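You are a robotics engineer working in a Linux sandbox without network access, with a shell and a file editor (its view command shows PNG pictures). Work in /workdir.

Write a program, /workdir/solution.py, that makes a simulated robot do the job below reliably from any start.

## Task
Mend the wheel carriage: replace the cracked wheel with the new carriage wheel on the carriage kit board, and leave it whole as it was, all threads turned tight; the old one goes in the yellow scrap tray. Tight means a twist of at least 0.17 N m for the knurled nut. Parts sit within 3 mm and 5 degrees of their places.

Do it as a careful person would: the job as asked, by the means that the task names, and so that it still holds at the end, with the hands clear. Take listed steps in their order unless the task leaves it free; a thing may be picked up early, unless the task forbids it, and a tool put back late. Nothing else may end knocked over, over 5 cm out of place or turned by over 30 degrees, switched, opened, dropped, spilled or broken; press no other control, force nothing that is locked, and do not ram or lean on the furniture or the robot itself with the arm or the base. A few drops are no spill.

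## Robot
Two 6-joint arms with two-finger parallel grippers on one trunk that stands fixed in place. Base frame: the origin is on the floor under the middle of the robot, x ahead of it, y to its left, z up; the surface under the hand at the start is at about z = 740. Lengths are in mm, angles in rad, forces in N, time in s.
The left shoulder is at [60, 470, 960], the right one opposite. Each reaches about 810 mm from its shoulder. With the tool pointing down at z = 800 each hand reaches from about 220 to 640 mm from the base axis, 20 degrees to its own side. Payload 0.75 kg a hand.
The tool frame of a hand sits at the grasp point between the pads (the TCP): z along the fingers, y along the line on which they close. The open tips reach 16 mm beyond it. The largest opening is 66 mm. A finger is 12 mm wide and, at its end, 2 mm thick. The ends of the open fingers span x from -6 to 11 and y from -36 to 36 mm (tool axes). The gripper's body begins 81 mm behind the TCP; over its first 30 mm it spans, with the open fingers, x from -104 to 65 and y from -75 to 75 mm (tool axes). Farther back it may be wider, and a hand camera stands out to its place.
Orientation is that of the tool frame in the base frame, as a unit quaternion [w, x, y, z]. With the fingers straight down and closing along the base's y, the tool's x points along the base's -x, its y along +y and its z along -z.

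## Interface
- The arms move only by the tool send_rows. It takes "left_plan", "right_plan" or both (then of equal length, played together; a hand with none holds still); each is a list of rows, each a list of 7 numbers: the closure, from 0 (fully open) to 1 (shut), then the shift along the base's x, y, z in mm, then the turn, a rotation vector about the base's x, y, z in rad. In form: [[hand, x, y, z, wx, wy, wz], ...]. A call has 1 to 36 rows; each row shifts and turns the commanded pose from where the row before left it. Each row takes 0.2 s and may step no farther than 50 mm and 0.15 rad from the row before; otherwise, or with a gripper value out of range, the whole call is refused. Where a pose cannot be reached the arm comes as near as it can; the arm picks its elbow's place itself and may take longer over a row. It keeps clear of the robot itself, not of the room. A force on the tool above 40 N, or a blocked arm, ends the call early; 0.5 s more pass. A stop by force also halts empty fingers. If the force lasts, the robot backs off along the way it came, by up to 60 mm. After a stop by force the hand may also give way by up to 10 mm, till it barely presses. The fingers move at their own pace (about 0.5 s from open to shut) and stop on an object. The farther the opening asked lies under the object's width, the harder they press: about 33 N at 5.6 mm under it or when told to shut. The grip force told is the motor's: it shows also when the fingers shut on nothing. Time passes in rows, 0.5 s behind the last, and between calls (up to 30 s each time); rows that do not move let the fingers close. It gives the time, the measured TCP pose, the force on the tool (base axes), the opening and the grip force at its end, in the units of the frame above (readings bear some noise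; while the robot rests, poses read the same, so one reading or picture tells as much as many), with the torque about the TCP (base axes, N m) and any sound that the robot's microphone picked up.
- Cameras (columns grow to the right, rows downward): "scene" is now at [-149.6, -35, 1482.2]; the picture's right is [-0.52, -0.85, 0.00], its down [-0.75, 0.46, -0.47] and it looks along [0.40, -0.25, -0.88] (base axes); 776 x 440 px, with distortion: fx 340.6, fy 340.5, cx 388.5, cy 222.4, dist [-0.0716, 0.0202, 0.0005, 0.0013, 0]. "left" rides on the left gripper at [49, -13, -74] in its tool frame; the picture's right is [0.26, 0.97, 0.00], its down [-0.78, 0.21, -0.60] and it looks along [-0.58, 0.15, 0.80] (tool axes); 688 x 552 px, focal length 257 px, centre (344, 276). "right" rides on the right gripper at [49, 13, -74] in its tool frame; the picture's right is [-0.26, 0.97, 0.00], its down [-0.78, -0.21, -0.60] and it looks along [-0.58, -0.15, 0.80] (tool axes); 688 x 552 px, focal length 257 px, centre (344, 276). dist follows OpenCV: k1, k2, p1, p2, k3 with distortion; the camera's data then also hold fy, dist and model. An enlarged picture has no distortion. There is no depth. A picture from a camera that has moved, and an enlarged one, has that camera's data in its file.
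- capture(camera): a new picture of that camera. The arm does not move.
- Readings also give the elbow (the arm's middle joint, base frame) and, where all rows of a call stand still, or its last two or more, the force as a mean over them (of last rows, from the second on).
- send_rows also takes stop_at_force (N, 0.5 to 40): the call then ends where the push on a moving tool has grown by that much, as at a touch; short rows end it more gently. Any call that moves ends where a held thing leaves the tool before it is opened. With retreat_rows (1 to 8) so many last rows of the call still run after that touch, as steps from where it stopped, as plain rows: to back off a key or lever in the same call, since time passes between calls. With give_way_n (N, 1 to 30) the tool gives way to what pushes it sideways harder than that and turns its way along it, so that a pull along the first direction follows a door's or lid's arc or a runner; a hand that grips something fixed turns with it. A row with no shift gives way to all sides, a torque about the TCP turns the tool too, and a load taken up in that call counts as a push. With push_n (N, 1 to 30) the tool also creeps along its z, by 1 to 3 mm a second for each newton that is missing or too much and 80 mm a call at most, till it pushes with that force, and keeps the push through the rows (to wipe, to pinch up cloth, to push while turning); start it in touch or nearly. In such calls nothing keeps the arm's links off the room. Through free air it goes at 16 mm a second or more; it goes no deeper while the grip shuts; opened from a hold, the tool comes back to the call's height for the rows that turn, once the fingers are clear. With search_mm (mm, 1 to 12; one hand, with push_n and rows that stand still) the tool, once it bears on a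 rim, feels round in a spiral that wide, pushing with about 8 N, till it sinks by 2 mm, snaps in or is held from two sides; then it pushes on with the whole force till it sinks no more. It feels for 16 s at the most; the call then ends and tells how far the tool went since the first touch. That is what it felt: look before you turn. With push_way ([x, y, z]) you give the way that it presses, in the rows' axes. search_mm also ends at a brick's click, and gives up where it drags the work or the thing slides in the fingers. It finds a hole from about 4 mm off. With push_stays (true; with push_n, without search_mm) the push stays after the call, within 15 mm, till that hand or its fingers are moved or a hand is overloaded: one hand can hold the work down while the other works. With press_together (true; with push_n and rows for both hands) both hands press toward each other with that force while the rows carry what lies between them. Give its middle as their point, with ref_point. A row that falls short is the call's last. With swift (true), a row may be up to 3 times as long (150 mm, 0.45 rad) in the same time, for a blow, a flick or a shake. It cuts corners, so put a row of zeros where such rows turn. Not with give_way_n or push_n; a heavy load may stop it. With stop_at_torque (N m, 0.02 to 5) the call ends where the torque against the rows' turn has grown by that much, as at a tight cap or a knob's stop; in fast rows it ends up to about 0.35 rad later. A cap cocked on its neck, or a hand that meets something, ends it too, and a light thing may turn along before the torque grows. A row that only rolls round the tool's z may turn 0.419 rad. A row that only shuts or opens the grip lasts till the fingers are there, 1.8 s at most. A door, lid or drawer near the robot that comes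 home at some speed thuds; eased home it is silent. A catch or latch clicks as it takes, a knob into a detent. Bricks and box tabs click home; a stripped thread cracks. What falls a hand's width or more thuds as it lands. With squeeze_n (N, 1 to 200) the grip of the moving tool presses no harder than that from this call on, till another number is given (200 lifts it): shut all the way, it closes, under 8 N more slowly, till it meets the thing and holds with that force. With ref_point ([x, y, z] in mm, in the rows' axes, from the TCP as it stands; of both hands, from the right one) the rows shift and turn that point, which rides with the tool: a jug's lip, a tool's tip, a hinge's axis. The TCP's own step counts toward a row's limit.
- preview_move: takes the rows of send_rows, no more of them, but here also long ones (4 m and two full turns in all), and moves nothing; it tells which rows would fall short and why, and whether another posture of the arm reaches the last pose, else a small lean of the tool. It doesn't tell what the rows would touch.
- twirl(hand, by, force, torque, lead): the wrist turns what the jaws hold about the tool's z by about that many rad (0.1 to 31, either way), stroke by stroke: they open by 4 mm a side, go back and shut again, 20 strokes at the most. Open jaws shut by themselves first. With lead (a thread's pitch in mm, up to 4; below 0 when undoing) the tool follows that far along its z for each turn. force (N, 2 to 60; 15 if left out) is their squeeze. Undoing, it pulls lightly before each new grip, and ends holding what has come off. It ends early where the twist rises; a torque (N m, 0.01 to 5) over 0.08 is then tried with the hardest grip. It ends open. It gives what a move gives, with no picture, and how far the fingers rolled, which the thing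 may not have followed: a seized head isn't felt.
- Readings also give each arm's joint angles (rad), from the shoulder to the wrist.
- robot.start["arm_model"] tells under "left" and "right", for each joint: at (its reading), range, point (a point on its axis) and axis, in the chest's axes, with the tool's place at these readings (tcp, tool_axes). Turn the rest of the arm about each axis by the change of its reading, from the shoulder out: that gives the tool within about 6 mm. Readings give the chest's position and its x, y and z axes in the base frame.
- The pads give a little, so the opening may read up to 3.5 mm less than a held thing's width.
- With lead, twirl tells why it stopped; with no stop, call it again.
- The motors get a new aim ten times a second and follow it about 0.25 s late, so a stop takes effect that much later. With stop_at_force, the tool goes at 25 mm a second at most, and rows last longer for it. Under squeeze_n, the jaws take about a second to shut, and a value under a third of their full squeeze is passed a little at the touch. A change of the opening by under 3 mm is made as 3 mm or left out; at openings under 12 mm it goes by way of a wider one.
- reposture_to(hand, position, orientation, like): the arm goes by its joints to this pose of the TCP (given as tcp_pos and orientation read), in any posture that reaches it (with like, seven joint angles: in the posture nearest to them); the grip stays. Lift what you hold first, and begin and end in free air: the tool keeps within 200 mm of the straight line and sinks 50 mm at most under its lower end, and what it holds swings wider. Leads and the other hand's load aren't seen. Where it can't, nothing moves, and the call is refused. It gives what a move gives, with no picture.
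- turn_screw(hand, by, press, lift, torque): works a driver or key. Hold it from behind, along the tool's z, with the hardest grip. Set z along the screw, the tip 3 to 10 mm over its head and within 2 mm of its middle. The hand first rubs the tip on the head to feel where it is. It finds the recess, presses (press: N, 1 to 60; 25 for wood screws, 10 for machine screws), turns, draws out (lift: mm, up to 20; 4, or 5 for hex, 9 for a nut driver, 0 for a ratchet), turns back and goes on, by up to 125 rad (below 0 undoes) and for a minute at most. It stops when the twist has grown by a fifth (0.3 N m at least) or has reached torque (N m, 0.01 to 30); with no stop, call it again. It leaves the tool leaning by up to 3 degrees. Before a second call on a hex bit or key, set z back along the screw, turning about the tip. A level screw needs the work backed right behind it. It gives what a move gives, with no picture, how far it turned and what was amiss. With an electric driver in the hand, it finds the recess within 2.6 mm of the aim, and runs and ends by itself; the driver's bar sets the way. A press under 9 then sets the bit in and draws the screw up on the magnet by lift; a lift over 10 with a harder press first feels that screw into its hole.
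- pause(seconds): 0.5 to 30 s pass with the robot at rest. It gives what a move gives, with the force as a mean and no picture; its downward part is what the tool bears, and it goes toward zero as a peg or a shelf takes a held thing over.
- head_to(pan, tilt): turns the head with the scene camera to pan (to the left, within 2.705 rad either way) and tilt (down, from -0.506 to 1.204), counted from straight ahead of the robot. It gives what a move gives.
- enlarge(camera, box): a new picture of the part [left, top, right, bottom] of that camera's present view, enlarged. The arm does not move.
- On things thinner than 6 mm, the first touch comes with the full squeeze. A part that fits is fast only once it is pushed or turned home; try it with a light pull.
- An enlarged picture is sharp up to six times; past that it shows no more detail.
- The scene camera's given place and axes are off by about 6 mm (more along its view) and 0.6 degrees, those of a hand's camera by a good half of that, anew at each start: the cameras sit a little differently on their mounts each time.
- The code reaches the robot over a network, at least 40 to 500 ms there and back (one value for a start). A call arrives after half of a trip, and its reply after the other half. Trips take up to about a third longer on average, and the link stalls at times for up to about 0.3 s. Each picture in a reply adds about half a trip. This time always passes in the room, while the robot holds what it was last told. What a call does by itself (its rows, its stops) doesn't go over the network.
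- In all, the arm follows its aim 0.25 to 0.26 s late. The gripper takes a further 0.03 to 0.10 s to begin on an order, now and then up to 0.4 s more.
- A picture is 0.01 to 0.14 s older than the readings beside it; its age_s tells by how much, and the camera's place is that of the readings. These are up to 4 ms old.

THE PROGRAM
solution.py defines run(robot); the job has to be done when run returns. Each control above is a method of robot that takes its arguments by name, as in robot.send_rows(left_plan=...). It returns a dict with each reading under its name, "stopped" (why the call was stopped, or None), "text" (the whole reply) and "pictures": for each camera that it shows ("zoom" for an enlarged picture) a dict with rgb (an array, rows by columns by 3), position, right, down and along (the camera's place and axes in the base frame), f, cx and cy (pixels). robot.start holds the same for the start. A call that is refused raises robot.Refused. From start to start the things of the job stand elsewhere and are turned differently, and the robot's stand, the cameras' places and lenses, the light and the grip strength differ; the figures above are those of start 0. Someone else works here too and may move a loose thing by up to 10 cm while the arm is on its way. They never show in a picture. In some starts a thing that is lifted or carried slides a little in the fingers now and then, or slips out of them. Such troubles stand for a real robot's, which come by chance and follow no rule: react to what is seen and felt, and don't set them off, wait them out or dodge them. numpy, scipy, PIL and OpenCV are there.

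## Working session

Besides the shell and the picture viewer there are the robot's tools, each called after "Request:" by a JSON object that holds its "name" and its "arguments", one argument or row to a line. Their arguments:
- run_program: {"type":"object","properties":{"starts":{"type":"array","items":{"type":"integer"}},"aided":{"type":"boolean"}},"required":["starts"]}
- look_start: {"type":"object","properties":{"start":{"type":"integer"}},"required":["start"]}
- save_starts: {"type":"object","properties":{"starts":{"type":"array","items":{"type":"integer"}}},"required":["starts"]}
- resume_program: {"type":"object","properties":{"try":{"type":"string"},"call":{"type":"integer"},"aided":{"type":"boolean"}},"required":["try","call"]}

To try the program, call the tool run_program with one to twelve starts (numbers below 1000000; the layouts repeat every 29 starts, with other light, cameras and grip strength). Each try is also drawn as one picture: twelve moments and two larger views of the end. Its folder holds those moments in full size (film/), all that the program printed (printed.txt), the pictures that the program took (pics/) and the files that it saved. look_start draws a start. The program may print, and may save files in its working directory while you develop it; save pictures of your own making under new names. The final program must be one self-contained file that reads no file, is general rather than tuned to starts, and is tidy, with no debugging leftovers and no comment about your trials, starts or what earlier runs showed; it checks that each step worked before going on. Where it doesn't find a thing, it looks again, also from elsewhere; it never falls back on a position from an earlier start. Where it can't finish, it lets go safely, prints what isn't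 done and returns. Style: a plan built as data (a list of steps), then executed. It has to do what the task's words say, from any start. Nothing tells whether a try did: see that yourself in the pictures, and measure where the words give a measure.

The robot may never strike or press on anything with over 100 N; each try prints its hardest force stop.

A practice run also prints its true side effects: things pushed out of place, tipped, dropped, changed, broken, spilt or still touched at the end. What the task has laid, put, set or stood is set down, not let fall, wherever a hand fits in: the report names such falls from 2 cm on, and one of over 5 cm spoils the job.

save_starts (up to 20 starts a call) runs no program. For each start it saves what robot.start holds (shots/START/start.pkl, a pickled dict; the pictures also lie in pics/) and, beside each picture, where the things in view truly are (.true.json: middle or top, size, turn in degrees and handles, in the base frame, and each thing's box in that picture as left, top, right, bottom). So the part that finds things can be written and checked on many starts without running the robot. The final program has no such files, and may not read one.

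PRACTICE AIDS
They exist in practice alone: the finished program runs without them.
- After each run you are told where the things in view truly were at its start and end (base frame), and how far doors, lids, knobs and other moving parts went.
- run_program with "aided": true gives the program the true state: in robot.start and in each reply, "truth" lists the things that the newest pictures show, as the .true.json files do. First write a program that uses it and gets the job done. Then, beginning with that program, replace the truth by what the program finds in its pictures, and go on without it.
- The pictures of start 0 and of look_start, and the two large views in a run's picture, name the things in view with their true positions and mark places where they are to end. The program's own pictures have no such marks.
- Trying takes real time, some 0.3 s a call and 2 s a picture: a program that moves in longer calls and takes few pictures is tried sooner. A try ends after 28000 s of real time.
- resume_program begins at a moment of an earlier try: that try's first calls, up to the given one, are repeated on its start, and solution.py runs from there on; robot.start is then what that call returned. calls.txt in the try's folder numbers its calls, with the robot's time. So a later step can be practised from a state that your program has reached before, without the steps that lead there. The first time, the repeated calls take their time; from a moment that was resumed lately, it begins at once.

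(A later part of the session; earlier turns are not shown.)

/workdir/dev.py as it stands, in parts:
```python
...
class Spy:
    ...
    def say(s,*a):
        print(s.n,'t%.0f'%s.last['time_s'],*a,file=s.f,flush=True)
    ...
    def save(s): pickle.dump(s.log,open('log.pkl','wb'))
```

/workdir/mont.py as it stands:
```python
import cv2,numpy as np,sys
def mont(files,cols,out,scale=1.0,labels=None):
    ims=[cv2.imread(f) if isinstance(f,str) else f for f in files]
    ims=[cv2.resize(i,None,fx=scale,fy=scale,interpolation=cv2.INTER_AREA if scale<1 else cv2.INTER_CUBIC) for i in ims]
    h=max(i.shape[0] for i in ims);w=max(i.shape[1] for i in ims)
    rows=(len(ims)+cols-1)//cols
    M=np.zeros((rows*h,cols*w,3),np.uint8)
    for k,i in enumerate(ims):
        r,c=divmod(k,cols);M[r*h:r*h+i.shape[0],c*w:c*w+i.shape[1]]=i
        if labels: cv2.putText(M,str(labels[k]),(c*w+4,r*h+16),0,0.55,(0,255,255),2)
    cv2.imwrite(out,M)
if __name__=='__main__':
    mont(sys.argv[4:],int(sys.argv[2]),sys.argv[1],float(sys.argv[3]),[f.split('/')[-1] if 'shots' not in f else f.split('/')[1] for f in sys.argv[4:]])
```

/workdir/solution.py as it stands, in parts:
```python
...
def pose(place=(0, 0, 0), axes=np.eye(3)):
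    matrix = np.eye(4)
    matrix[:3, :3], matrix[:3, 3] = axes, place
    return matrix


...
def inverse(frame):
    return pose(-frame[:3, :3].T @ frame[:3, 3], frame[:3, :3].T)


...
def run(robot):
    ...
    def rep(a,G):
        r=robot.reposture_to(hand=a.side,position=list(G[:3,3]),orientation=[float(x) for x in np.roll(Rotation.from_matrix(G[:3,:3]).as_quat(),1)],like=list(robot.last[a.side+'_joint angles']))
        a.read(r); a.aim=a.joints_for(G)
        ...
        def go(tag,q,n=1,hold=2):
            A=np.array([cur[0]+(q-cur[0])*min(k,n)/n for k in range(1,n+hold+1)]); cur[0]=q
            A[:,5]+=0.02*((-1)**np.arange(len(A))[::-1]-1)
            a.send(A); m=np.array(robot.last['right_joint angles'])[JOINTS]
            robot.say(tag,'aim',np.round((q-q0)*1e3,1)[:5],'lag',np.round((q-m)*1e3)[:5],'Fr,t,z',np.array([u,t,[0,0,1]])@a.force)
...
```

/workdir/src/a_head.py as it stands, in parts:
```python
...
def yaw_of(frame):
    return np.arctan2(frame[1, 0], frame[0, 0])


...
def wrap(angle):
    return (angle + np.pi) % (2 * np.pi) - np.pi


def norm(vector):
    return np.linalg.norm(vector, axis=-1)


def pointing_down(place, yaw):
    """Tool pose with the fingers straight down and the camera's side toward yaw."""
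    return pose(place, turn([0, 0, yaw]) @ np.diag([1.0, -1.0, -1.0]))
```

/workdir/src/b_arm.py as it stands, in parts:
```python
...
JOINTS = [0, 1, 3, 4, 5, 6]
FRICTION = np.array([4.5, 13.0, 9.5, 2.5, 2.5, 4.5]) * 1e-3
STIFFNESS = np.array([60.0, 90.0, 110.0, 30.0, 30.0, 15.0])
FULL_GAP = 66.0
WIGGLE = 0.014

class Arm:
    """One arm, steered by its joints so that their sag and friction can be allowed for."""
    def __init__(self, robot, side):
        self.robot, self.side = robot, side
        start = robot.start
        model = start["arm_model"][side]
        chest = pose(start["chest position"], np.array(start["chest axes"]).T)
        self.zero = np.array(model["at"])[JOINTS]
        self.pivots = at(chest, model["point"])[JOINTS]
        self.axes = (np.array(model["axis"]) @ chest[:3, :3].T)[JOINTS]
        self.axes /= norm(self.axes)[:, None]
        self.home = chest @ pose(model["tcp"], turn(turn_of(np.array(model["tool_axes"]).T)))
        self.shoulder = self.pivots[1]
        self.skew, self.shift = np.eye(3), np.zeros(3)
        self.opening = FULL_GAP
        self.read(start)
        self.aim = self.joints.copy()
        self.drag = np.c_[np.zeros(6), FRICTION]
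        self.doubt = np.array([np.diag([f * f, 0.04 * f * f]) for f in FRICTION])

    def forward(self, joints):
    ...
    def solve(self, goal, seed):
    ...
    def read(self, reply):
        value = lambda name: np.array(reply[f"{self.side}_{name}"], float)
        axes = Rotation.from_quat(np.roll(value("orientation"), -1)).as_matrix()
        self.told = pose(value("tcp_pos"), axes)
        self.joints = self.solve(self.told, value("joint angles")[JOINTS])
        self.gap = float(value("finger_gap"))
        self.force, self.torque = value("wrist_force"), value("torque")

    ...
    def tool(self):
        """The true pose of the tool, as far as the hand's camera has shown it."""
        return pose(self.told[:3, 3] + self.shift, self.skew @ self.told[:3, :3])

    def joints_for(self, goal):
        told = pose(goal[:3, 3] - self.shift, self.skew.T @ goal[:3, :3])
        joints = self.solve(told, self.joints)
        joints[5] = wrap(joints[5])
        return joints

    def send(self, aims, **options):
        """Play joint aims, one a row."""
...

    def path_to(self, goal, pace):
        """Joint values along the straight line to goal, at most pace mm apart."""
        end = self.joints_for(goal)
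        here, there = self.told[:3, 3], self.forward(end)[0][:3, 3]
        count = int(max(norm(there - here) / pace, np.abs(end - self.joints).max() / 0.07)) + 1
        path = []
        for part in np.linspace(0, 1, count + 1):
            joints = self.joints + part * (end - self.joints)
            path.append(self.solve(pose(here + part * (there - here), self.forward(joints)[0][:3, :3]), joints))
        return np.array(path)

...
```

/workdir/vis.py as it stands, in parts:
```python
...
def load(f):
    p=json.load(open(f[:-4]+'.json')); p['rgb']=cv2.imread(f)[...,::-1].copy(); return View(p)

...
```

```bash
cd /workdir && cat > e6.py <<'EOF'
def run(robot):
    robot=Spy(robot)
    a=Arm(robot,'right'); b=Arm(robot,'left')
    def rep(a,G):
        r=robot.reposture_to(hand=a.side,position=list(G[:3,3]),orientation=[float(x) for x in np.roll(Rotation.from_matrix(G[:3,:3]).as_quat(),1)],like=list(robot.last[a.side+'_joint angles']))
        a.read(r); a.aim=a.joints_for(G)
    try:
        rep(b,pointing_down([250,380,1000],np.pi))
        G=pointing_down([430,-50,890],np.pi+.8)
        rep(a,G); q0=a.aim.copy(); u=np.r_[G[:2,3]-a.shoulder[:2],0]; u/=norm(u); t=np.cross([0,0,1],u); z=np.array([0,0,1.]); o=0*z
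        def rows(R):
            a.read(robot.send_rows(right_plan=[[0.0]+[float(x) for x in r] for r in R])); m=np.array(robot.last['right_joint angles'])[JOINTS]
            return '%5.1f(%d,%d,%d)'%(u@a.force,*np.round((m-q0)[[1,2,4]]*1e3))
        rows([np.r_[-1.5*u,o]])
        for tag,d in [('zero',np.r_[o,o]),('tan.3',np.r_[.3*t,o]),('tan2',np.r_[2*t,o]),('z.3',np.r_[.3*z,o]),('z3',np.r_[3*z,o]),('rad.5',np.r_[.5*u,o]),('roll1',np.r_[o,.001*z]),('roll5',np.r_[o,.005*z]),('roll40',np.r_[o,.04*z]),('roll400',np.r_[o,.15*z]),('pitch2',np.r_[o,.002*t]),('side10',np.r_[o,.01*u]),('tan2',np.r_[2*t,o])]:
            robot.say(tag,*[rows([d,-d,0*d,0*d]) for _ in range(7)])
    finally: robot.save()
EOF
cat src/a_head.py src/b_arm.py dev.py e6.py > solution.py; python3 -c "import solution"
```

```text
(no output)
```

Request:
{"name": "run_program", "arguments": {
  "starts": [26],
  "aided": true
}}

```text
start 26: the program ran to its end; ended at 159 s after 94 calls; force stops 0; side effects: none; picture: runs/013_start26/film.png
truly, at the start (base frame, mm): carriage plate middle [376.0, -31.0, 776.0], turned -90.0 degrees; carriage wheel middle [359.0, -176.0, 766.0], turned -86.0 degrees; carriage cover middle [376.0, -31.0, 789.0], turned -90.0 degrees; knurled nut middle [376.0, 17.0, 792.0], turned -90.0 degrees; knurled nut middle [376.0, -79.0, 792.0], turned -90.0 degrees; cracked wheel middle [357.0, -31.0, 772.0], turned -90.0 degrees; yellow scrap tray top [477.0, -155.0, 756.0], turned -87.0 degrees; scrap tray middle [477.0, -155.0, 765.0], turned -87.0 degrees; carriage kit board middle [390.0, -34.0, 752.0], turned -86.0 degrees
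truly, at the end (base frame, mm): carriage plate middle [376.0, -31.0, 776.0], turned -90.0 degrees; carriage wheel middle [394.0, -11.0, 772.0], turned -90.0 degrees; carriage wheel middle [394.0, -51.0, 772.0], turned -90.0 degrees; carriage wheel middle [359.0, -176.0, 766.0], turned -86.0 degrees; carriage cover middle [376.0, -31.0, 789.0], turned -90.0 degrees; knurled nut middle [376.0, 17.0, 792.0], turned -90.0 degrees; knurled nut middle [376.0, -79.0, 792.0], turned -90.0 degrees; cracked wheel middle [357.0, -31.0, 772.0], turned -90.0 degrees; yellow scrap tray top [477.0, -155.0, 756.0], turned -87.0 degrees; carriage kit board middle [390.0, -34.0, 752.0], turned -86.0 degrees; scrap tray middle [477.0, -155.0, 765.0], turned -87.0 degrees; leaflet middle [724.0, -86.0, 873.0], turned -96.0 degrees
```

```bash
cd /workdir && cat runs/013_start26/dev.txt | cut -d' ' -f3-
```

```text
zero   3.3(12,19,-4)   2.5(12,19,-4)   2.4(12,19,-4)   1.9(12,20,-4)   2.5(12,20,-4)   1.5(12,20,-4)   2.3(12,20,-4)
tan.3  -8.0(12,22,-3)  -9.0(12,20,-1)  -7.1(12,19,-1)   6.5(12,19,-6)   5.6(12,20,-6)   5.1(12,20,-6)  -1.6(12,22,-4)
tan2  -2.5(12,22,-3)  -3.3(12,20,-3)   3.9(13,20,-4)  -3.9(13,20,-4)   4.7(13,20,-6)  -6.4(13,22,-3) -11.7(13,19,1)
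z.3  -9.0(13,17,1)  -6.9(13,17,1)  -1.8(13,15,1)   3.9(13,19,-4)  -0.5(13,19,-4)   6.8(13,19,-4)   5.8(13,20,-6)
z3  -3.0(13,20,-1)   4.1(13,20,-3)  -1.3(13,20,-1)   3.6(13,20,-3)  -1.0(13,20,-1)   1.6(13,24,-6)  -0.9(13,24,-4)
rad.5  -9.9(13,22,-1)  -4.7(13,20,-1)   3.9(13,20,-4)  -5.7(13,20,-3)  -4.4(13,20,-3)   7.0(13,19,-3)   1.7(13,20,-3)
roll1   8.9(13,22,-6)   4.4(13,24,-6)  -9.5(13,24,-1)   0.8(13,22,-3)   2.7(13,22,-4)  -7.3(13,22,-3) -11.2(13,20,-3)
roll5  -4.9(13,20,-3) -10.1(13,17,1)  -0.4(15,15,-1)  -0.1(15,15,-1)   7.2(15,17,-4)  -0.4(15,17,-3)   1.2(15,17,-3)
roll40  -2.2(15,17,-1)   4.6(15,17,-4)  -1.0(15,17,-4)  -9.5(15,24,-3)  -5.4(15,22,-3)   2.3(15,22,-4)   9.9(15,24,-13)
roll400   0.5(15,26,-4)  -7.3(15,26,-3)  -2.2(15,13,-1)  -4.7(15,13,1)   0.8(15,13,-3)   5.3(15,13,-4)   6.1(15,19,-8)
pitch2   7.9(15,20,-10)   4.5(15,20,-10)   1.2(15,22,-10)   0.6(15,22,-10)   1.0(15,24,-10)   1.0(15,24,-10)   0.9(15,24,-10)
side10  10.4(15,31,-17)   8.2(13,33,-15)  -8.2(13,31,-6)  -6.5(13,29,-6)   0.3(13,29,-8)  10.7(13,33,-17)   5.8(13,34,-15)
tan2   1.3(13,34,-18)   2.1(13,34,-17)   1.0(13,34,-15)   2.2(12,34,-13)   1.0(12,34,-13)   0.5(12,34,-15)   2.5(12,34,-17)
```

```bash
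cd /workdir
python3 - <<'EOF'
import cv2,numpy as np
from mont import mont
ims=[]
for s in range(0,29):
    a=cv2.imread(f'shots/{s}/pics/000_right.png'); ims.append(cv2.resize(a,None,fx=.36,fy=.36,interpolation=cv2.INTER_AREA))
ims.append(ims[0]*0)
cv2.imwrite('v/a.png',np.vstack([np.hstack(ims[i:i+6]) for i in range(0,30,6)]))
EOF
```

```text
(no output)
```

View /workdir/v/a.png

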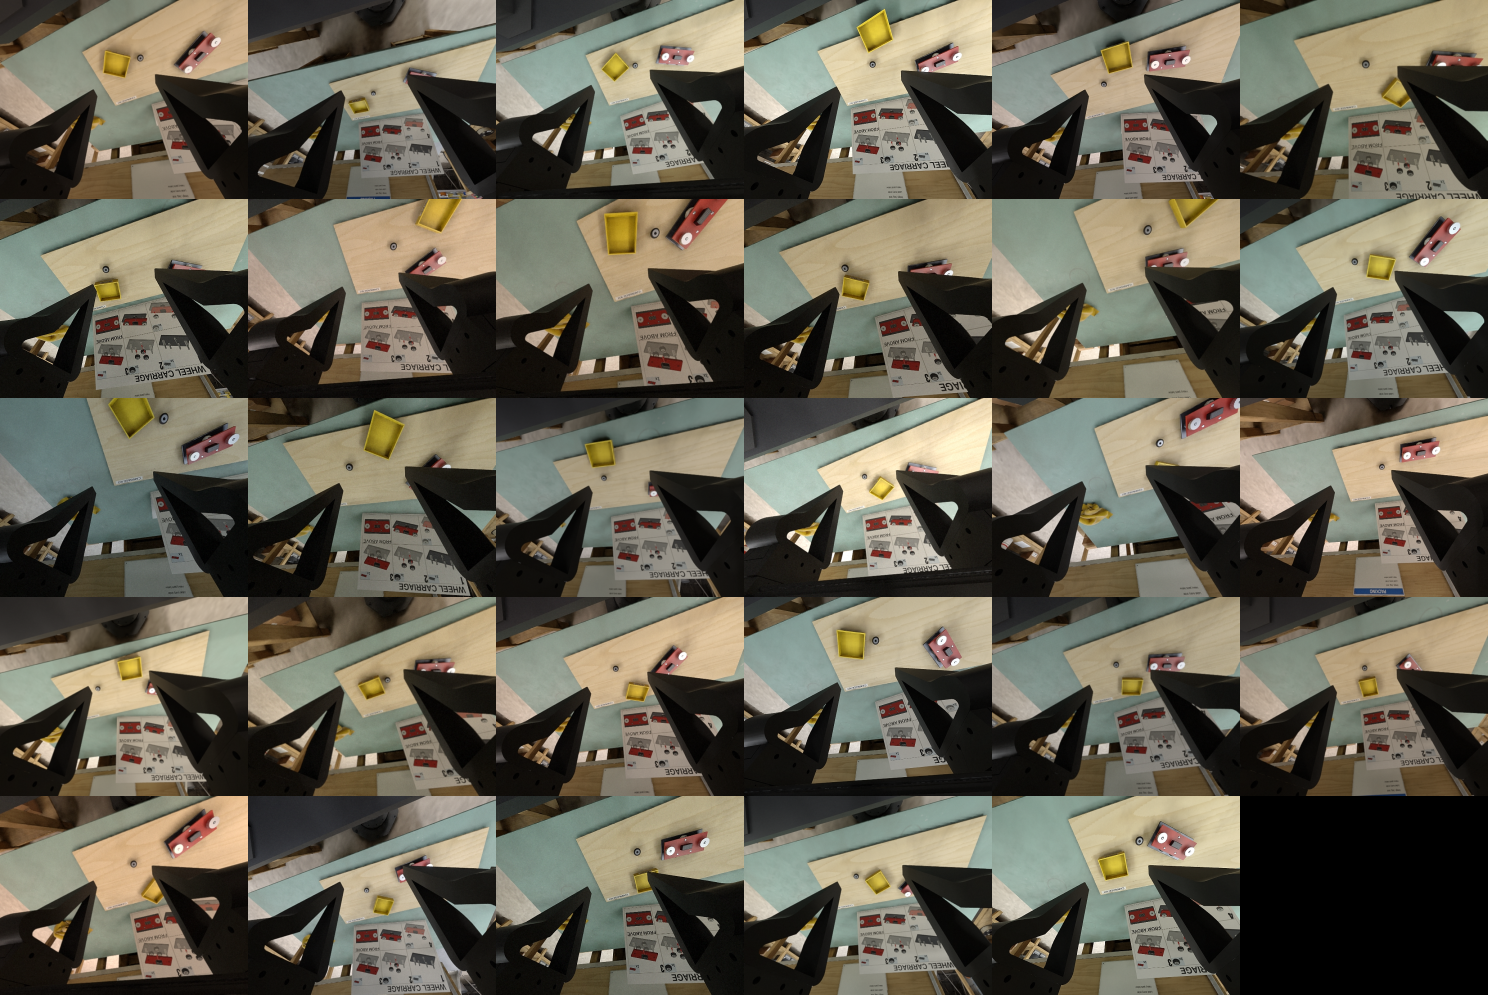

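```bash
cd /workdir && python3 - <<'EOF'
import pickle,numpy as np
np.set_printoptions(precision=3,suppress=True,linewidth=200)
from solution import *
for s in range(29):
    st=pickle.load(open(f'shots/{s}/start.pkl','rb'))
    class R: start=st
    o=[]
    for h in('left','right'):
        a=Arm(R,h); p=st['pictures'][h]; C=pose(p['position'],np.array([p['right'],p['down'],p['along']]).T)
        M=inverse(a.told)@C
        o+=[a.told[:3,3].round(),M[:3,3].round(1),round(p['f'],1)]
    print(s,*o,st['head pan, tilt'],np.round(st['pictures']['scene']['position']),st['chest position'])
print(st['pictures']['right'].keys(), st['pictures']['right']['right'], st['pictures']['scene'].keys())
EOF
python3 - <<'EOF'
import json
for s in (3,5,6,10,21):
    for t in json.load(open(f'/workdir/shots/{s}/pics/000_scene.true.json'))['things']:
        if t['name'] in('leaflet','carriage kit board'): print(s,t)
EOF
```

```text
0 [ 284.   58. 1056.] [ 47.6 -13.  -74.2] 256.9 [ 333. -252. 1054.] [ 48.6  12.5 -74.7] 256.9 [-0.548, 1.08] [-150.  -35. 1482.] [0.1, -0.1, 960.0]
1 [ 363.  207. 1027.] [ 49.  -12.3 -74.2] 256.9 [ 271. -100. 1071.] [ 48.4  12.7 -74.9] 256.9 [-0.054, 0.672] [-116.   -5. 1515.] [0.0, -0.1, 960.0]
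2 [334. 116. 999.] [ 48.9 -12.7 -73.9] 256.9 [ 298. -190. 1092.] [ 49.1  13.3 -73.7] 256.9 [0.042, 1.004] [-134.    3. 1488.] [0.1, -0.1, 959.9]
3 [ 376.  182. 1002.] [ 47.5 -13.2 -73.9] 256.9 [ 316. -158. 1061.] [ 49.2  12.6 -74.9] 256.9 [-0.447, 0.836] [-132.  -36. 1501.] [-0.1, -0.1, 960.0]
4 [ 270.  105. 1057.] [ 47.8 -12.2 -74.2] 256.9 [ 315. -160. 1028.] [ 48.7  12.4 -74.8] 256.9 [-0.04, 0.958] [-131.   -3. 1491.] [0.1, 0.1, 960.0]
5 [ 356.  220. 1046.] [ 47.8 -12.6 -73.9] 256.9 [ 378. -176.  988.] [ 48.7  12.5 -74.5] 256.9 [0.241, 1.007] [-137.   17. 1487.] [-0.1, -0.1, 960.1]
6 [ 372.  190. 1021.] [ 46.9 -12.5 -72.9] 256.9 [ 327. -134. 1015.] [ 48.7  12.5 -74.5] 256.9 [0.096, 0.949] [-131.    7. 1492.] [0.2, -0.0, 960.1]
7 [ 335.  112. 1022.] [ 48.  -13.2 -73.8] 256.9 [ 361. -211. 1055.] [ 47.7  13.2 -73.7] 256.9 [-0.456, 1.086] [-147.  -29. 1482.] [-0.0, 0.0, 960.0]
8 [ 351.   26. 1007.] [ 47.7 -12.5 -74. ] 256.9 [ 406. -263.  988.] [ 49.   12.8 -74.6] 256.9 [-0.328, 1.119] [-146.  -21. 1480.] [-0.0, 0.1, 959.9]
9 [376. 181. 988.] [ 49.2 -12.9 -74. ] 256.9 [ 326. -134. 1003.] [ 48.3  13.2 -74.7] 256.9 [-0.161, 0.93] [-131.  -12. 1493.] [0.0, 0.1, 959.9]
10 [352. -15. 963.] [ 49.4 -12.6 -74. ] 256.9 [ 403. -347. 1026.] [ 48.5  12.7 -74.7] 256.9 [-0.382, 1.096] [-146.  -25. 1481.] [-0.1, -0.0, 960.1]
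11 [ 370.  195. 1030.] [ 48.1 -11.8 -74.1] 256.9 [ 333. -118. 1038.] [ 48.5  12.4 -74.9] 256.9 [-0.363, 1.101] [-146.  -23. 1481.] [0.1, -0.1, 959.8]
12 [ 346.   68. 1005.] [ 49.8 -13.5 -73.4] 256.9 [ 405. -317. 1020.] [ 48.6  13.1 -74.5] 256.9 [-0.159, 1.1] [-142.  -10. 1481.] [0.2, -0.1, 960.3]
13 [424. 270. 999.] [ 49.5 -12.9 -74.3] 256.9 [ 340.  -90. 1002.] [ 48.4  13.2 -75. ] 256.9 [-0.232, 0.946] [-133.  -18. 1492.] [-0.1, 0.1, 960.1]
14 [ 359.  214. 1047.] [ 49.2 -12.7 -73.8] 256.9 [ 277.  -80. 1050.] [ 48.2  12.9 -74.6] 256.9 [-0.482, 1.161] [-153.  -28. 1477.] [0.0, -0.0, 960.2]
15 [ 344.  239. 1084.] [ 49.3 -13.8 -73.7] 256.9 [ 275.  -88. 1069.] [ 47.2  13.  -73.1] 256.9 [-0.213, 0.698] [-120.  -19. 1512.] [-0.0, -0.0, 959.9]
16 [352.   2. 960.] [ 48.4 -11.8 -74. ] 256.9 [ 341. -395. 1039.] [ 48.4  12.8 -74.8] 256.9 [-0.096, 1.021] [-136.   -7. 1486.] [0.0, -0.1, 960.1]
17 [ 337.  107. 1018.] [ 49.1 -13.2 -73.9] 256.9 [ 340. -243. 1084.] [ 48.5  13.3 -74.7] 256.9 [-0.065, 0.761] [-121.   -6. 1507.] [-0.1, -0.1, 960.1]
18 [ 314.  163. 1055.] [ 49.1 -13.6 -74. ] 256.9 [ 281.  -67. 1072.] [ 48.4  13.3 -74.8] 256.9 [-0.333, 0.787] [-126.  -28. 1505.] [0.0, 0.0, 959.9]
19 [ 285.   49. 1043.] [ 48.7 -13.9 -73.8] 256.9 [ 336. -248. 1032.] [ 48.8  13.2 -74.7] 256.9 [-0.442, 0.674] [-125.  -39. 1515.] [-0.1, -0.2, 960.1]
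20 [ 264.  119. 1070.] [ 48.  -13.4 -74.3] 256.9 [ 318. -154. 1064.] [ 49.   13.1 -74.5] 256.9 [-0.344, 0.81] [-128.  -28. 1503.] [-0.1, 0.1, 959.9]
21 [ 284.   54. 1055.] [ 49.  -12.5 -74.1] 256.9 [ 340. -243. 1049.] [ 48.2  13.  -74.8] 256.9 [0.035, 0.803] [-122.    3. 1504.] [0.2, 0.0, 959.9]
22 [ 334.  117. 1021.] [ 49.5 -12.6 -74. ] 256.9 [ 306. -176. 1064.] [ 48.3  13.1 -74.6] 256.9 [-0.07, 0.712] [-118.   -6. 1511.] [-0.1, 0.0, 960.0]
23 [ 281.   67. 1048.] [ 48.7 -13.7 -73.9] 256.9 [ 298. -192. 1094.] [ 48.6  13.  -75.1] 256.9 [0.084, 0.871] [-126.    7. 1498.] [-0.0, -0.1, 959.9]
24 [ 328.  134. 1004.] [ 48.5 -12.3 -74.2] 256.9 [ 357. -217. 1013.] [ 48.4  12.7 -74.6] 256.9 [0.147, 0.805] [-123.   12. 1503.] [-0.1, 0.0, 960.1]
25 [ 333.  118. 1011.] [ 48.7 -12.  -74. ] 256.9 [ 275.  -88. 1057.] [ 48.5  12.2 -74.9] 256.9 [0.096, 1.026] [-136.    7. 1486.] [0.1, -0.0, 960.0]
26 [ 283.   63. 1054.] [ 48.8 -13.5 -74.2] 256.9 [ 350. -228. 1039.] [ 48.5  13.2 -74.7] 256.9 [-0.007, 0.801] [-122.   -0. 1504.] [0.0, 0.1, 960.1]
27 [ 259.  131. 1072.] [ 48.4 -14.  -73.9] 256.9 [ 272. -101. 1075.] [ 48.9  13.2 -75. ] 256.9 [-0.298, 0.946] [-134.  -22. 1492.] [-0.1, 0.2, 959.9]
28 [ 285.   46. 1058.] [ 48.6 -13.9 -74.1] 256.9 [ 353. -222. 1020.] [ 49.   13.  -74.9] 256.9 [-0.258, 0.733] [-122.  -22. 1509.] [0.1, 0.0, 959.8]
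dict_keys(['position', 'right', 'down', 'along', 'f', 'cx', 'cy', 'age_s', 'rgb']) [ 0.25  0.97 -0.01] dict_keys(['position', 'right', 'down', 'along', 'f', 'cx', 'cy', 'fy', 'dist', 'model', 'age_s', 'rgb'])
3 {'name': 'carriage kit board', 'centre': [414.0, -31.0, 752.0], 'size': [660.0, 280.0, 25.0], 'yaw': -90.0, 'tilt': 0, 'foot_top_z': [740.0, 765.0], 'box': [196, 207, 431, 362]}
3 {'name': 'leaflet', 'centre': [676.0, -143.0, 873.0], 'size': [420.0, 193.0, 265.0], 'yaw': -90.0, 'tilt': 0, 'foot_top_z': [740.0, 1005.0], 'box': [236, 129, 386, 242]}
5 {'name': 'carriage kit board', 'centre': [454.0, -48.0, 752.0], 'size': [660.0, 280.0, 25.0], 'yaw': -90.0, 'tilt': 0, 'foot_top_z': [740.0, 765.0], 'box': [331, 138, 583, 263]}
5 {'name': 'leaflet', 'centre': [738.0, -108.0, 873.0], 'size': [420.0, 193.0, 265.0], 'yaw': -90.0, 'tilt': 0, 'foot_top_z': [740.0, 1005.0], 'box': [419, 33, 594, 163]}
6 {'name': 'carriage kit board', 'centre': [409.0, -50.0, 752.0], 'size': [660.0, 280.0, 25.0], 'yaw': -90.0, 'tilt': 0, 'foot_top_z': [740.0, 765.0], 'box': [308, 178, 545, 270]}
6 {'name': 'leaflet', 'centre': [676.0, -145.0, 873.0], 'size': [420.0, 193.0, 265.0], 'yaw': -89.0, 'tilt': 0, 'foot_top_z': [740.0, 1005.0], 'box': [393, 80, 539, 185]}
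10 {'name': 'carriage kit board', 'centre': [412.0, -100.0, 752.0], 'size': [660.0, 280.0, 25.0], 'yaw': -88.0, 'tilt': 0, 'foot_top_z': [740.0, 765.0], 'box': [201, 92, 476, 260]}
10 {'name': 'leaflet', 'centre': [704.0, 52.0, 873.0], 'size': [420.0, 193.0, 265.0], 'yaw': -91.0, 'tilt': 0, 'foot_top_z': [740.0, 1005.0], 'box': [124, -10, 337, 153]}
21 {'name': 'carriage kit board', 'centre': [375.0, -85.0, 752.0], 'size': [660.0, 280.0, 25.0], 'yaw': -91.0, 'tilt': 0, 'foot_top_z': [740.0, 765.0], 'box': [294, 240, 557, 340]}
21 {'name': 'leaflet', 'centre': [669.0, -65.0, 873.0], 'size': [420.0, 193.0, 265.0], 'yaw': -80.0, 'tilt': 0, 'foot_top_z': [740.0, 1005.0], 'box': [347, 132, 483, 240]}
```

```bash
cd /workdir && python3 - <<'EOF'
s=open('src/b_arm.py').read()
s=s[:s.index("    def path_to(")]
s=s.replace("FULL_GAP = 66.0\nWIGGLE = 0.014","AIM_NOISE = np.array([1.2, 2.5, 4.5, 1.5, 2.5, 2.5]) * 1e-3\nFULL_GAP = 66.0")
s=s.replace("FRICTION = np.array([4.5, 13.0, 9.5, 2.5, 2.5, 4.5]) * 1e-3","FRICTION = np.array([5.5, 13.5, 8.0, 2.0, 2.0, 4.0]) * 1e-3")
s=s.replace("self.doubt = np.array([np.diag([f * f, 0.04 * f * f]) for f in FRICTION])","self.doubt = np.array([np.diag([4 * f * f, 0.03 * f * f]) for f in FRICTION])")
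s+='''    def reposture(self, goal):
        """Go to goal by the robot's own means, which also makes the commanded pose known exactly."""
        joints = self.joints_for(goal)
        told = self.forward(joints)[0]
        orientation = np.roll(Rotation.from_matrix(told[:3, :3]).as_quat(), 1)
        self.read(self.robot.reposture_to(hand=self.side, position=told[:3, 3].tolist(),
                                          orientation=orientation.tolist(), like=np.insert(joints, 2, 0).tolist()))
        self.aim = joints

    def follow(self, path, free=True):
        """Follow joint values, each aim led by its joint's friction, and come to rest unstrained."""
        sag, friction = self.drag.T
        ways = np.sign(np.diff(path, axis=0)) * (np.ptp(path, axis=0) > 0.5 * AIM_NOISE)
        aims = path[1:] + sag + ways * friction
        self.send([path[0] + sag + 0.7 * ways[0] * friction, *aims, aims[-1], aims[-1], path[-1] + sag])
        if free:
            self.learn(path, ways[-1], aims[-1])

    def learn(self, path, ways, edge):
        """Update each joint's sag and friction from where it stopped."""
        travel = np.abs(path[-1] - path[0])
        for j, way in enumerate(ways):
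            self.doubt[j] += np.diag([1.0, 0.02]) * FRICTION[j] ** 2 * (0.002 + (2 * travel[1:3].max()) ** 2)
            if way:
                seen = np.array([1.0, way])
                gain = self.doubt[j] @ seen / (seen @ self.doubt[j] @ seen + AIM_NOISE[j] ** 2)
                self.drag[j] += gain * (edge[j] - self.joints[j] - seen @ self.drag[j])
                self.doubt[j] -= np.outer(gain, seen @ self.doubt[j])

    def glide(self, goal, pace=25.0, free=True):
        """Go straight to goal, at most pace mm a row."""
        end = self.joints_for(goal)
        here, there = self.told[:3, 3], self.forward(end)[0][:3, 3]
        count = int(max(norm(there - here) / pace, np.abs(end - self.joints).max() / 0.09)) + 1
        path = []
        for part in np.linspace(0, 1, count + 1):
            joints = self.joints + part * (end - self.joints)
            path.append(self.solve(pose(here + part * (there - here), self.forward(joints)[0][:3, :3]), joints))
        self.follow(np.array(path), free)

    def nudge(self, shift, spin=0.0, free=True):
        """Make a small move with the shoulder and the wrist alone; they stop most exactly."""
        jacobian = self.forward(self.joints)[1]
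        step, used = np.zeros(6), [1, 3, 4, 5]
        step[used] = np.linalg.solve(jacobian[[0, 1, 2, 5]][:, used], [*shift, spin])
        self.follow(self.joints + np.linspace(0, 1, int(norm(shift) / 3) + 2)[:, None] * step, free)

    def reach(self, goal, within=1.0, pace=25.0):
        """Go to goal and correct till the tool is within so many mm of it sideways."""
        self.glide(goal, pace)
        for _ in range(5):
            miss = goal[:3, 3] - self.tool[:3, 3]
            if norm(miss * [1, 1, 0.7]) < within:
                break
            if norm(miss[:2]) > 2.5:
                self.glide(goal, pace)
            else:
                self.nudge(miss, wrap(yaw_of(goal) - yaw_of(self.tool)))

    def grip(self, opening, squeeze=200):
        self.opening = opening
        self.send([self.aim], squeeze_n=squeeze)

'''
open('src/b_arm.py','w').write(s)
EOF
cat > e7.py <<'EOF'
def run(robot):
    robot=Spy(robot)
    A={h:Arm(robot,h) for h in('left','right')}
    park={h:pointing_down([250,400*s,1000],np.pi) for h,s in(('left',1),('right',-1))}
    try:
        for h,a in A.items(): a.reposture(park[h])
        robot.head_to(pan=-0.08,tilt=0.93)
        r=robot.capture(camera='scene')
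        r=robot.enlarge(camera='scene',box=[218,125,558,318])
        T={t['name']:t for t in r['truth'] if 'centre' in t and (t['name']!='carriage wheel' or t['centre'][2]<769)}
        def look(a,c,z,tag):
            u=np.array(c[:2])-a.shoulder[:2]; d=norm(u); u/=d
            G=pointing_down([*(a.shoulder[:2]+u*min(d+20,565)),z],np.arctan2(-u[1],-u[0]))
            n=robot.n; a.reach(G); robot.say(tag,'calls',robot.n-n,'err',a.tool[:3,3]-G[:3,3],'sag',a.drag[:,0]*1e3,'fr',a.drag[:,1]*1e3)
            robot.enlarge(camera=a.side,box=[124,30,564,383]); robot.log[-1]['tag']=tag
        c=T['carriage plate']['centre']
        a=min(A.values(),key=lambda a:norm(a.shoulder-c))
        look(a,c,880,'carriage')
        if a.side=='left': a.glide(park['left'])
        a=A['right']
        look(a,T['scrap tray']['centre'],870,'tray')
        if 'carriage wheel' in T:
            look(a,T['carriage wheel']['centre'],850,'wheel')
    finally: robot.save()
EOF
cat src/a_head.py src/b_arm.py dev.py e7.py > solution.py; python3 -c "import solution"
```

```text
(no output)
```

Request:
{"name": "run_program", "arguments": {
  "starts": [0,1,7,10,12,15,17,19],
  "aided": true
}}

```text
start 0: the program ran to its end; ended at 33 s after 18 calls; force stops 0; side effects: none; picture: runs/014_start0/film.png
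truly, at the start (base frame, mm): carriage plate middle [438.0, -22.0, 776.0], turned -51.0 degrees; carriage wheel middle [378.0, -207.0, 766.0], turned -88.0 degrees; carriage cover middle [438.0, -22.0, 789.0], turned -51.0 degrees; knurled nut middle [408.0, 16.0, 792.0], turned -51.0 degrees; knurled nut middle [468.0, -59.0, 792.0], turned -51.0 degrees; cracked wheel middle [423.0, -34.0, 772.0], turned -51.0 degrees; yellow scrap tray top [368.0, -298.0, 756.0], turned -124.0 degrees; scrap tray middle [368.0, -298.0, 765.0], turned -124.0 degrees; carriage kit board middle [412.0, -65.0, 752.0], turned -88.0 degrees
truly, at the end (base frame, mm): carriage plate middle [438.0, -22.0, 776.0], turned -51.0 degrees; carriage wheel middle [378.0, -207.0, 766.0], turned -88.0 degrees; carriage cover middle [438.0, -22.0, 789.0], turned -51.0 degrees; knurled nut middle [408.0, 16.0, 792.0], turned -51.0 degrees; knurled nut middle [468.0, -59.0, 792.0], turned -51.0 degrees; yellow scrap tray top [368.0, -298.0, 756.0], turned -124.0 degrees; scrap tray middle [368.0, -298.0, 765.0], turned -124.0 degrees; carriage kit board middle [412.0, -65.0, 752.0], turned -88.0 degrees; leaflet middle [725.0, 0.0, 873.0], turned -90.0 degrees

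start 1: the program ran to its end; ended at 40 s after 21 calls; force stops 0; side effects: none; picture: runs/014_start1/film.png
truly, at the start (base frame, mm): carriage plate middle [435.0, 79.0, 776.0], turned -114.0 degrees; carriage wheel middle [470.0, -133.0, 766.0], turned -86.0 degrees; carriage cover middle [435.0, 79.0, 789.0], turned -114.0 degrees; knurled nut middle [455.0, 123.0, 792.0], turned -114.0 degrees; knurled nut middle [416.0, 35.0, 792.0], turned -114.0 degrees; cracked wheel middle [418.0, 86.0, 772.0], turned -114.0 degrees; yellow scrap tray top [536.0, -224.0, 756.0], turned -86.0 degrees; carriage kit board middle [501.0, 10.0, 752.0], turned -86.0 degrees; scrap tray middle [536.0, -224.0, 765.0], turned -86.0 degrees
truly, at the end (base frame, mm): carriage plate middle [435.0, 79.0, 776.0], turned -114.0 degrees; carriage wheel middle [470.0, -133.0, 766.0], turned -86.0 degrees; carriage cover middle [435.0, 79.0, 789.0], turned -114.0 degrees; knurled nut middle [455.0, 123.0, 792.0], turned -114.0 degrees; knurled nut middle [416.0, 35.0, 792.0], turned -114.0 degrees; cracked wheel middle [418.0, 86.0, 772.0], turned -114.0 degrees; yellow scrap tray top [536.0, -224.0, 756.0], turned -86.0 degrees; scrap tray middle [536.0, -224.0, 765.0], turned -86.0 degrees; carriage kit board middle [501.0, 10.0, 752.0], turned -86.0 degrees; leaflet middle [791.0, -69.0, 873.0], turned -89.0 degrees

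start 7: the program ran to its end; ended at 32 s after 21 calls; force stops 0; side effects: none; picture: runs/014_start7/film.png
truly, at the start (base frame, mm): carriage plate middle [465.0, -54.0, 776.0], turned -59.0 degrees; carriage wheel middle [366.0, -160.0, 766.0], turned -93.0 degrees; carriage cover middle [465.0, -54.0, 789.0], turned -59.0 degrees; knurled nut middle [439.0, -14.0, 792.0], turned -59.0 degrees; knurled nut middle [490.0, -95.0, 792.0], turned -59.0 degrees; cracked wheel middle [448.0, -64.0, 772.0], turned -59.0 degrees; yellow scrap tray top [304.0, -29.0, 756.0], turned -30.0 degrees; scrap tray middle [304.0, -29.0, 765.0], turned -30.0 degrees; carriage kit board middle [412.0, -22.0, 752.0], turned -93.0 degrees; leaflet middle [709.0, -150.0, 873.0], turned -94.0 degrees
truly, at the end (base frame, mm): carriage plate middle [465.0, -54.0, 776.0], turned -59.0 degrees; carriage wheel middle [366.0, -160.0, 766.0], turned -93.0 degrees; carriage cover middle [465.0, -54.0, 789.0], turned -59.0 degrees; knurled nut middle [439.0, -14.0, 792.0], turned -59.0 degrees; knurled nut middle [490.0, -95.0, 792.0], turned -59.0 degrees; cracked wheel middle [448.0, -64.0, 772.0], turned -59.0 degrees; yellow scrap tray top [304.0, -29.0, 756.0], turned -30.0 degrees; carriage kit board middle [412.0, -22.0, 752.0], turned -93.0 degrees; scrap tray middle [304.0, -29.0, 765.0], turned -30.0 degrees; leaflet middle [709.0, -150.0, 873.0], turned -94.0 degrees

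start 10: the program ran to its end; ended at 30 s after 19 calls; force stops 0; side effects: none; picture: runs/014_start10/film.png
truly, at the start (base frame, mm): carriage plate middle [486.0, -191.0, 776.0], turned -92.0 degrees; carriage wheel middle [377.0, -242.0, 766.0], turned -88.0 degrees; carriage cover middle [486.0, -191.0, 789.0], turned -92.0 degrees; knurled nut middle [488.0, -143.0, 792.0], turned -92.0 degrees; knurled nut middle [485.0, -239.0, 792.0], turned -92.0 degrees; cracked wheel middle [468.0, -190.0, 772.0], turned -92.0 degrees; yellow scrap tray top [341.0, -122.0, 756.0], turned 120.0 degrees; scrap tray middle [341.0, -122.0, 765.0], turned 120.0 degrees; carriage kit board middle [412.0, -100.0, 752.0], turned -88.0 degrees; leaflet middle [704.0, 52.0, 873.0], turned -91.0 degrees; microfibre cloth middle [605.0, -609.0, 762.0], its own corners [[598.0, -582.0, 741.0], [566.0, -686.0, 741.0], [697.0, -631.0, 741.0], [665.0, -501.0, 741.0]], 21% lying open
truly, at the end (base frame, mm): carriage plate middle [486.0, -191.0, 776.0], turned -92.0 degrees; carriage wheel middle [377.0, -242.0, 766.0], turned -88.0 degrees; carriage cover middle [486.0, -191.0, 789.0], turned -92.0 degrees; knurled nut middle [488.0, -143.0, 792.0], turned -92.0 degrees; knurled nut middle [485.0, -239.0, 792.0], turned -92.0 degrees; cracked wheel middle [468.0, -190.0, 772.0], turned -92.0 degrees; yellow scrap tray top [341.0, -122.0, 756.0], turned 120.0 degrees; scrap tray middle [341.0, -122.0, 765.0], turned 120.0 degrees; carriage kit board middle [412.0, -100.0, 752.0], turned -88.0 degrees; leaflet middle [704.0, 52.0, 873.0], turned -91.0 degrees; microfibre cloth middle [605.0, -609.0, 762.0], its own corners [[598.0, -582.0, 741.0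], [566.0, -686.0, 741.0], [697.0, -631.0, 741.0], [665.0, -501.0, 741.0]], 21% lying open

start 12: the program ran to its end; ended at 33 s after 19 calls; force stops 0; side effects: none; picture: runs/014_start12/film.png
truly, at the start (base frame, mm): carriage plate middle [462.0, -64.0, 776.0], turned -76.0 degrees; carriage wheel middle [362.0, -192.0, 766.0], turned -91.0 degrees; carriage cover middle [462.0, -64.0, 789.0], turned -76.0 degrees; knurled nut middle [450.0, -18.0, 792.0], turned -76.0 degrees; knurled nut middle [473.0, -111.0, 792.0], turned -76.0 degrees; cracked wheel middle [443.0, -69.0, 772.0], turned -76.0 degrees; yellow scrap tray top [328.0, -274.0, 756.0], turned 23.0 degrees; scrap tray middle [328.0, -274.0, 765.0], turned 23.0 degrees; carriage kit board middle [406.0, -53.0, 752.0], turned -91.0 degrees; leaflet middle [706.0, -29.0, 873.0], turned -90.0 degrees; microfibre cloth middle [605.0, -609.0, 762.0], its own corners [[598.0, -583.0, 741.0], [566.0, -686.0, 741.0], [697.0, -632.0, 741.0], [665.0, -502.0, 741.0]], 21% lying open
truly, at the end (base frame, mm): carriage plate middle [462.0, -64.0, 776.0], turned -76.0 degrees; carriage wheel middle [362.0, -192.0, 766.0], turned -91.0 degrees; carriage cover middle [462.0, -64.0, 789.0], turned -76.0 degrees; knurled nut middle [450.0, -18.0, 792.0], turned -76.0 degrees; knurled nut middle [473.0, -111.0, 792.0], turned -76.0 degrees; cracked wheel middle [443.0, -69.0, 772.0], turned -76.0 degrees; yellow scrap tray top [328.0, -274.0, 756.0], turned 23.0 degrees; scrap tray middle [328.0, -274.0, 765.0], turned 23.0 degrees; carriage kit board middle [406.0, -53.0, 752.0], turned -91.0 degrees; leaflet middle [706.0, -29.0, 873.0], turned -90.0 degrees

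start 15: the program ran to its end; ended at 36 s after 19 calls; force stops 0; side effects: none; picture: runs/014_start15/film.png
truly, at the start (base frame, mm): carriage plate middle [416.0, 91.0, 776.0], turned -116.0 degrees; carriage wheel middle [367.0, -141.0, 766.0], turned -85.0 degrees; carriage cover middle [416.0, 91.0, 789.0], turned -116.0 degrees; knurled nut middle [437.0, 134.0, 792.0], turned -116.0 degrees; knurled nut middle [395.0, 48.0, 792.0], turned -116.0 degrees; cracked wheel middle [399.0, 99.0, 772.0], turned -116.0 degrees; yellow scrap tray top [446.0, -82.0, 756.0], turned -49.0 degrees; scrap tray middle [446.0, -82.0, 765.0], turned -49.0 degrees; carriage kit board middle [395.0, 2.0, 752.0], turned -85.0 degrees
truly, at the end (base frame, mm): carriage plate middle [416.0, 91.0, 776.0], turned -116.0 degrees; carriage wheel middle [367.0, -141.0, 766.0], turned -85.0 degrees; carriage cover middle [416.0, 91.0, 789.0], turned -116.0 degrees; knurled nut middle [437.0, 134.0, 792.0], turned -116.0 degrees; knurled nut middle [395.0, 48.0, 792.0], turned -116.0 degrees; cracked wheel middle [399.0, 99.0, 772.0], turned -116.0 degrees; yellow scrap tray top [446.0, -82.0, 756.0], turned -49.0 degrees; scrap tray middle [446.0, -82.0, 765.0], turned -49.0 degrees; carriage kit board middle [395.0, 2.0, 752.0], turned -85.0 degrees; leaflet middle [704.0, -19.0, 873.0], turned -89.0 degrees

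start 17: the program crashed; ended at 14 s after 9 calls; force stops 0; side effects: none; picture: runs/014_start17/film.png
truly, at the start (base frame, mm): carriage plate middle [407.0, -53.0, 776.0], turned -91.0 degrees; carriage wheel middle [443.0, -189.0, 766.0], turned -90.0 degrees; carriage cover middle [407.0, -53.0, 789.0], turned -91.0 degrees; knurled nut middle [408.0, -5.0, 792.0], turned -91.0 degrees; knurled nut middle [407.0, -101.0, 792.0], turned -91.0 degrees; cracked wheel middle [388.0, -53.0, 772.0], turned -91.0 degrees; yellow scrap tray top [576.0, -6.0, 756.0], turned -4.0 degrees; carriage kit board middle [484.0, -50.0, 752.0], turned -90.0 degrees; scrap tray middle [576.0, -6.0, 765.0], turned -4.0 degrees
truly, at the end (base frame, mm): carriage plate middle [407.0, -53.0, 776.0], turned -91.0 degrees; carriage wheel middle [425.0, -73.0, 772.0], turned -91.0 degrees; carriage wheel middle [443.0, -189.0, 766.0], turned -90.0 degrees; carriage cover middle [407.0, -53.0, 789.0], turned -91.0 degrees; knurled nut middle [408.0, -5.0, 792.0], turned -91.0 degrees; knurled nut middle [407.0, -101.0, 792.0], turned -91.0 degrees; cracked wheel middle [388.0, -53.0, 772.0], turned -91.0 degrees; yellow scrap tray top [576.0, -6.0, 756.0], turned -4.0 degrees; carriage kit board middle [484.0, -50.0, 752.0], turned -90.0 degrees; scrap tray middle [576.0, -6.0, 765.0], turned -4.0 degrees; leaflet middle [765.0, -37.0, 873.0], turned -91.0 degrees
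truly, parts that move: solder station heat knob turns from 0 (shut) to 270 (open) degrees: 0 at the start, 0 to 0 on the way, 0 at the end
Traceback (most recent call last):
  File "solution.py", line 257, in run
    look(a,T['scrap tray']['centre'],870,'tray')
           ~^^^^^^^^^^^^^^
KeyError: 'scrap tray'

start 19: the program ran to its end; ended at 38 s after 20 calls; force stops 0; side effects: none; picture: runs/014_start19/film.png
truly, at the start (base frame, mm): carriage plate middle [465.0, -57.0, 776.0], turned -105.0 degrees; carriage wheel middle [458.0, -222.0, 766.0], turned -86.0 degrees; carriage cover middle [465.0, -57.0, 789.0], turned -105.0 degrees; knurled nut middle [477.0, -10.0, 792.0], turned -105.0 degrees; knurled nut middle [453.0, -103.0, 792.0], turned -105.0 degrees; cracked wheel middle [446.0, -52.0, 772.0], turned -105.0 degrees; yellow scrap tray top [476.0, -292.0, 756.0], turned -84.0 degrees; scrap tray middle [476.0, -292.0, 765.0], turned -84.0 degrees; carriage kit board middle [489.0, -79.0, 752.0], turned -86.0 degrees
truly, at the end (base frame, mm): carriage plate middle [465.0, -57.0, 776.0], turned -105.0 degrees; carriage wheel middle [458.0, -222.0, 766.0], turned -86.0 degrees; carriage cover middle [465.0, -57.0, 789.0], turned -105.0 degrees; knurled nut middle [477.0, -10.0, 792.0], turned -105.0 degrees; knurled nut middle [453.0, -103.0, 792.0], turned -105.0 degrees; cracked wheel middle [446.0, -52.0, 772.0], turned -105.0 degrees; yellow scrap tray top [476.0, -292.0, 756.0], turned -84.0 degrees; scrap tray middle [476.0, -292.0, 765.0], turned -84.0 degrees; carriage kit board middle [489.0, -79.0, 752.0], turned -86.0 degrees; leaflet middle [824.0, -16.0, 873.0], turned -83.0 degrees
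truly, parts that move: solder station heat knob turns from 0 (shut) to 270 (open) degrees: 0 at the start, 0 to 0 on the way, 0 at the end
```

```bash
cd /workdir && cat runs/014_*/dev.txt | sed 's/  */ /g'; ls runs/014_start0/pics; python3 mont.py v/a.png 2 1 $(for s in 0 1 10 15 17 19; do ls runs/014_start$s/pics/*zoom.png | head -1; done)
```

```text
8 t15 carriage calls 3 err [ 0.6 0.74 -0.3 ] sag [ 0.22 -27.76 7.72 -0.45 -9.89 -0.68] fr [ 5.5 13.04 7.48 1.99 1.42 4.01]
13 t26 tray calls 4 err [ 0.24 -0.16 -0.1 ] sag [ 3.71 -16.05 -1.61 -0.64 -1.83 4.08] fr [ 3.89 11.94 9.44 2.18 1.89 2.13]
17 t33 wheel calls 3 err [-0.01 0.65 0.9 ] sag [ 3.7 -21.66 -1.16 -1.33 -2.7 3.75] fr [ 3.88 11.75 9.37 0.5 1.36 2.2 ]
9 t16 carriage calls 4 err [-0.55 0.23 1.1 ] sag [ -0.18 -25.21 -7.04 -0.45 -2.12 1.37] fr [ 3.83 15.13 8.11 1.89 2.7 5.1 ]
17 t35 tray calls 6 err [ 0.03 0.11 -1.2 ] sag [ 1.26 -23.05 -8.59 1.2 -0.04 -0.04] fr [ 3.82 15.81 8.13 1.56 1. 4.1 ]
20 t39 wheel calls 2 err [0.85 0.3 0.1 ] sag [ -0.33 -23.29 -10.16 0.65 0.05 -0.07] fr [ 2.41 15.75 8.16 0.95 0.96 4.07]
11 t19 carriage calls 6 err [1.57 1.64 1.7 ] sag [ 0.95 -20.93 -13.98 1.1 -0.07 0.61] fr [ 3.84 13.99 8.21 2.2 1.87 3.99]
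14 t24 tray calls 2 err [-0.57 0.04 -0.4 ] sag [ -0.7 -19.19 -12.08 1.85 0.01 2.42] fr [ 3.76 13.47 8.7 2.11 1.55 4.45]
18 t30 wheel calls 3 err [0.36 0.12 0.4 ] sag [ 3.05 -17.92 -9.73 2.62 0.5 1.75] fr [ 4.3 12.58 8.96 2.26 1.47 4.02]
9 t16 carriage calls 4 err [0.77 0.32 0.3 ] sag [ 2.04 -16.35 -16.17 1.29 2.9 1.69] fr [ 3.3 19.06 10.16 2.02 2.86 4.13]
14 t26 tray calls 4 err [ 0.06 -0.21 -0.8 ] sag [ -0.59 -14.38 -14.96 0.43 -0.45 -0.28] fr [ 3.37 10.53 10.2 1.96 1.86 3.5 ]
18 t32 wheel calls 3 err [-0.01 -0.05 0.2 ] sag [ -4.65 -16.83 -13.8 0.6 1.36 -2.16] fr [ 0.99 10.64 9.78 2.01 2.26 3.69]
9 t16 carriage calls 4 err [ 0.51 -0.32 -0.3 ] sag [ -1.73 -16.29 -21.04 0.19 2.28 -0.96] fr [ 5.73 17.09 8.32 1.62 1.69 2.43]
14 t29 tray calls 3 err [ 0.62 0.35 -0.5 ] sag [ 0.41 -23.02 -5.83 -0.15 -0.8 -0.66] fr [ 5.51 12.07 8.09 1.41 1.21 3.49]
18 t36 wheel calls 3 err [-0.34 0.38 0.9 ] sag [ 1.67 -22.18 -3.89 1.78 -3.56 -3.36] fr [ 5.53 12.8 8.43 1.51 1.47 3.36]
8 t14 carriage calls 3 err [0.7 0.13 0.1 ] sag [ 0.34 -27.63 -1.31 -0.17 -4.92 -0.21] fr [ 3.95 15.16 8.02 1.88 2.74 4. ]
8 t16 carriage calls 3 err [ 0.31 -0.1 -0.8 ] sag [ -2.74 -20.42 -12.54 0.87 -4.69 -3.88] fr [ 4.01 17.1 8.2 1.44 0.46 4.06]
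15 t30 tray calls 6 err [-0.29 0.43 0.6 ] sag [ 6.19 -17.55 -13.98 -0.41 0.14 3.38] fr [ 4.99 15.23 7.94 2.56 0.26 4.57]
19 t37 wheel calls 3 err [ 0.23 -0.08 0.6 ] sag [ 1.52 -18.25 -12.22 -0.38 -0.15 3.39] fr [ 3.81 13.8 6.77 2.47 0.37 4.16]
9 t15 carriage calls 4 err [-0.27 0.42 -0.4 ] sag [ -1.44 -24.81 -13.81 2.78 1.48 -0.86] fr [ 4.72 16.56 8.22 1.49 0.69 4.01]
16 t26 tray calls 6 err [-0.29 -0.9 0.2 ] sag [ -3.04 -21.23 -14.9 1.18 1.95 -0.58] fr [ 4.62 14.76 7.82 1.75 1.34 4.11]
20 t32 wheel calls 3 err [ 0.45 -0.53 0.1 ] sag [ 2.65 -17.8 -11.27 0.52 -1.24 2.42] fr [ 3.94 14.21 8.16 1.6 1.74 2.96]
000_left.json
000_left.png
000_right.json
000_right.png
000_scene.json
000_scene.png
005_scene.json
005_scene.png
006_zoom.json
006_zoom.png
011_zoom.json
011_zoom.png
018_zoom.json
018_zoom.png
023_zoom.json
023_zoom.png
```

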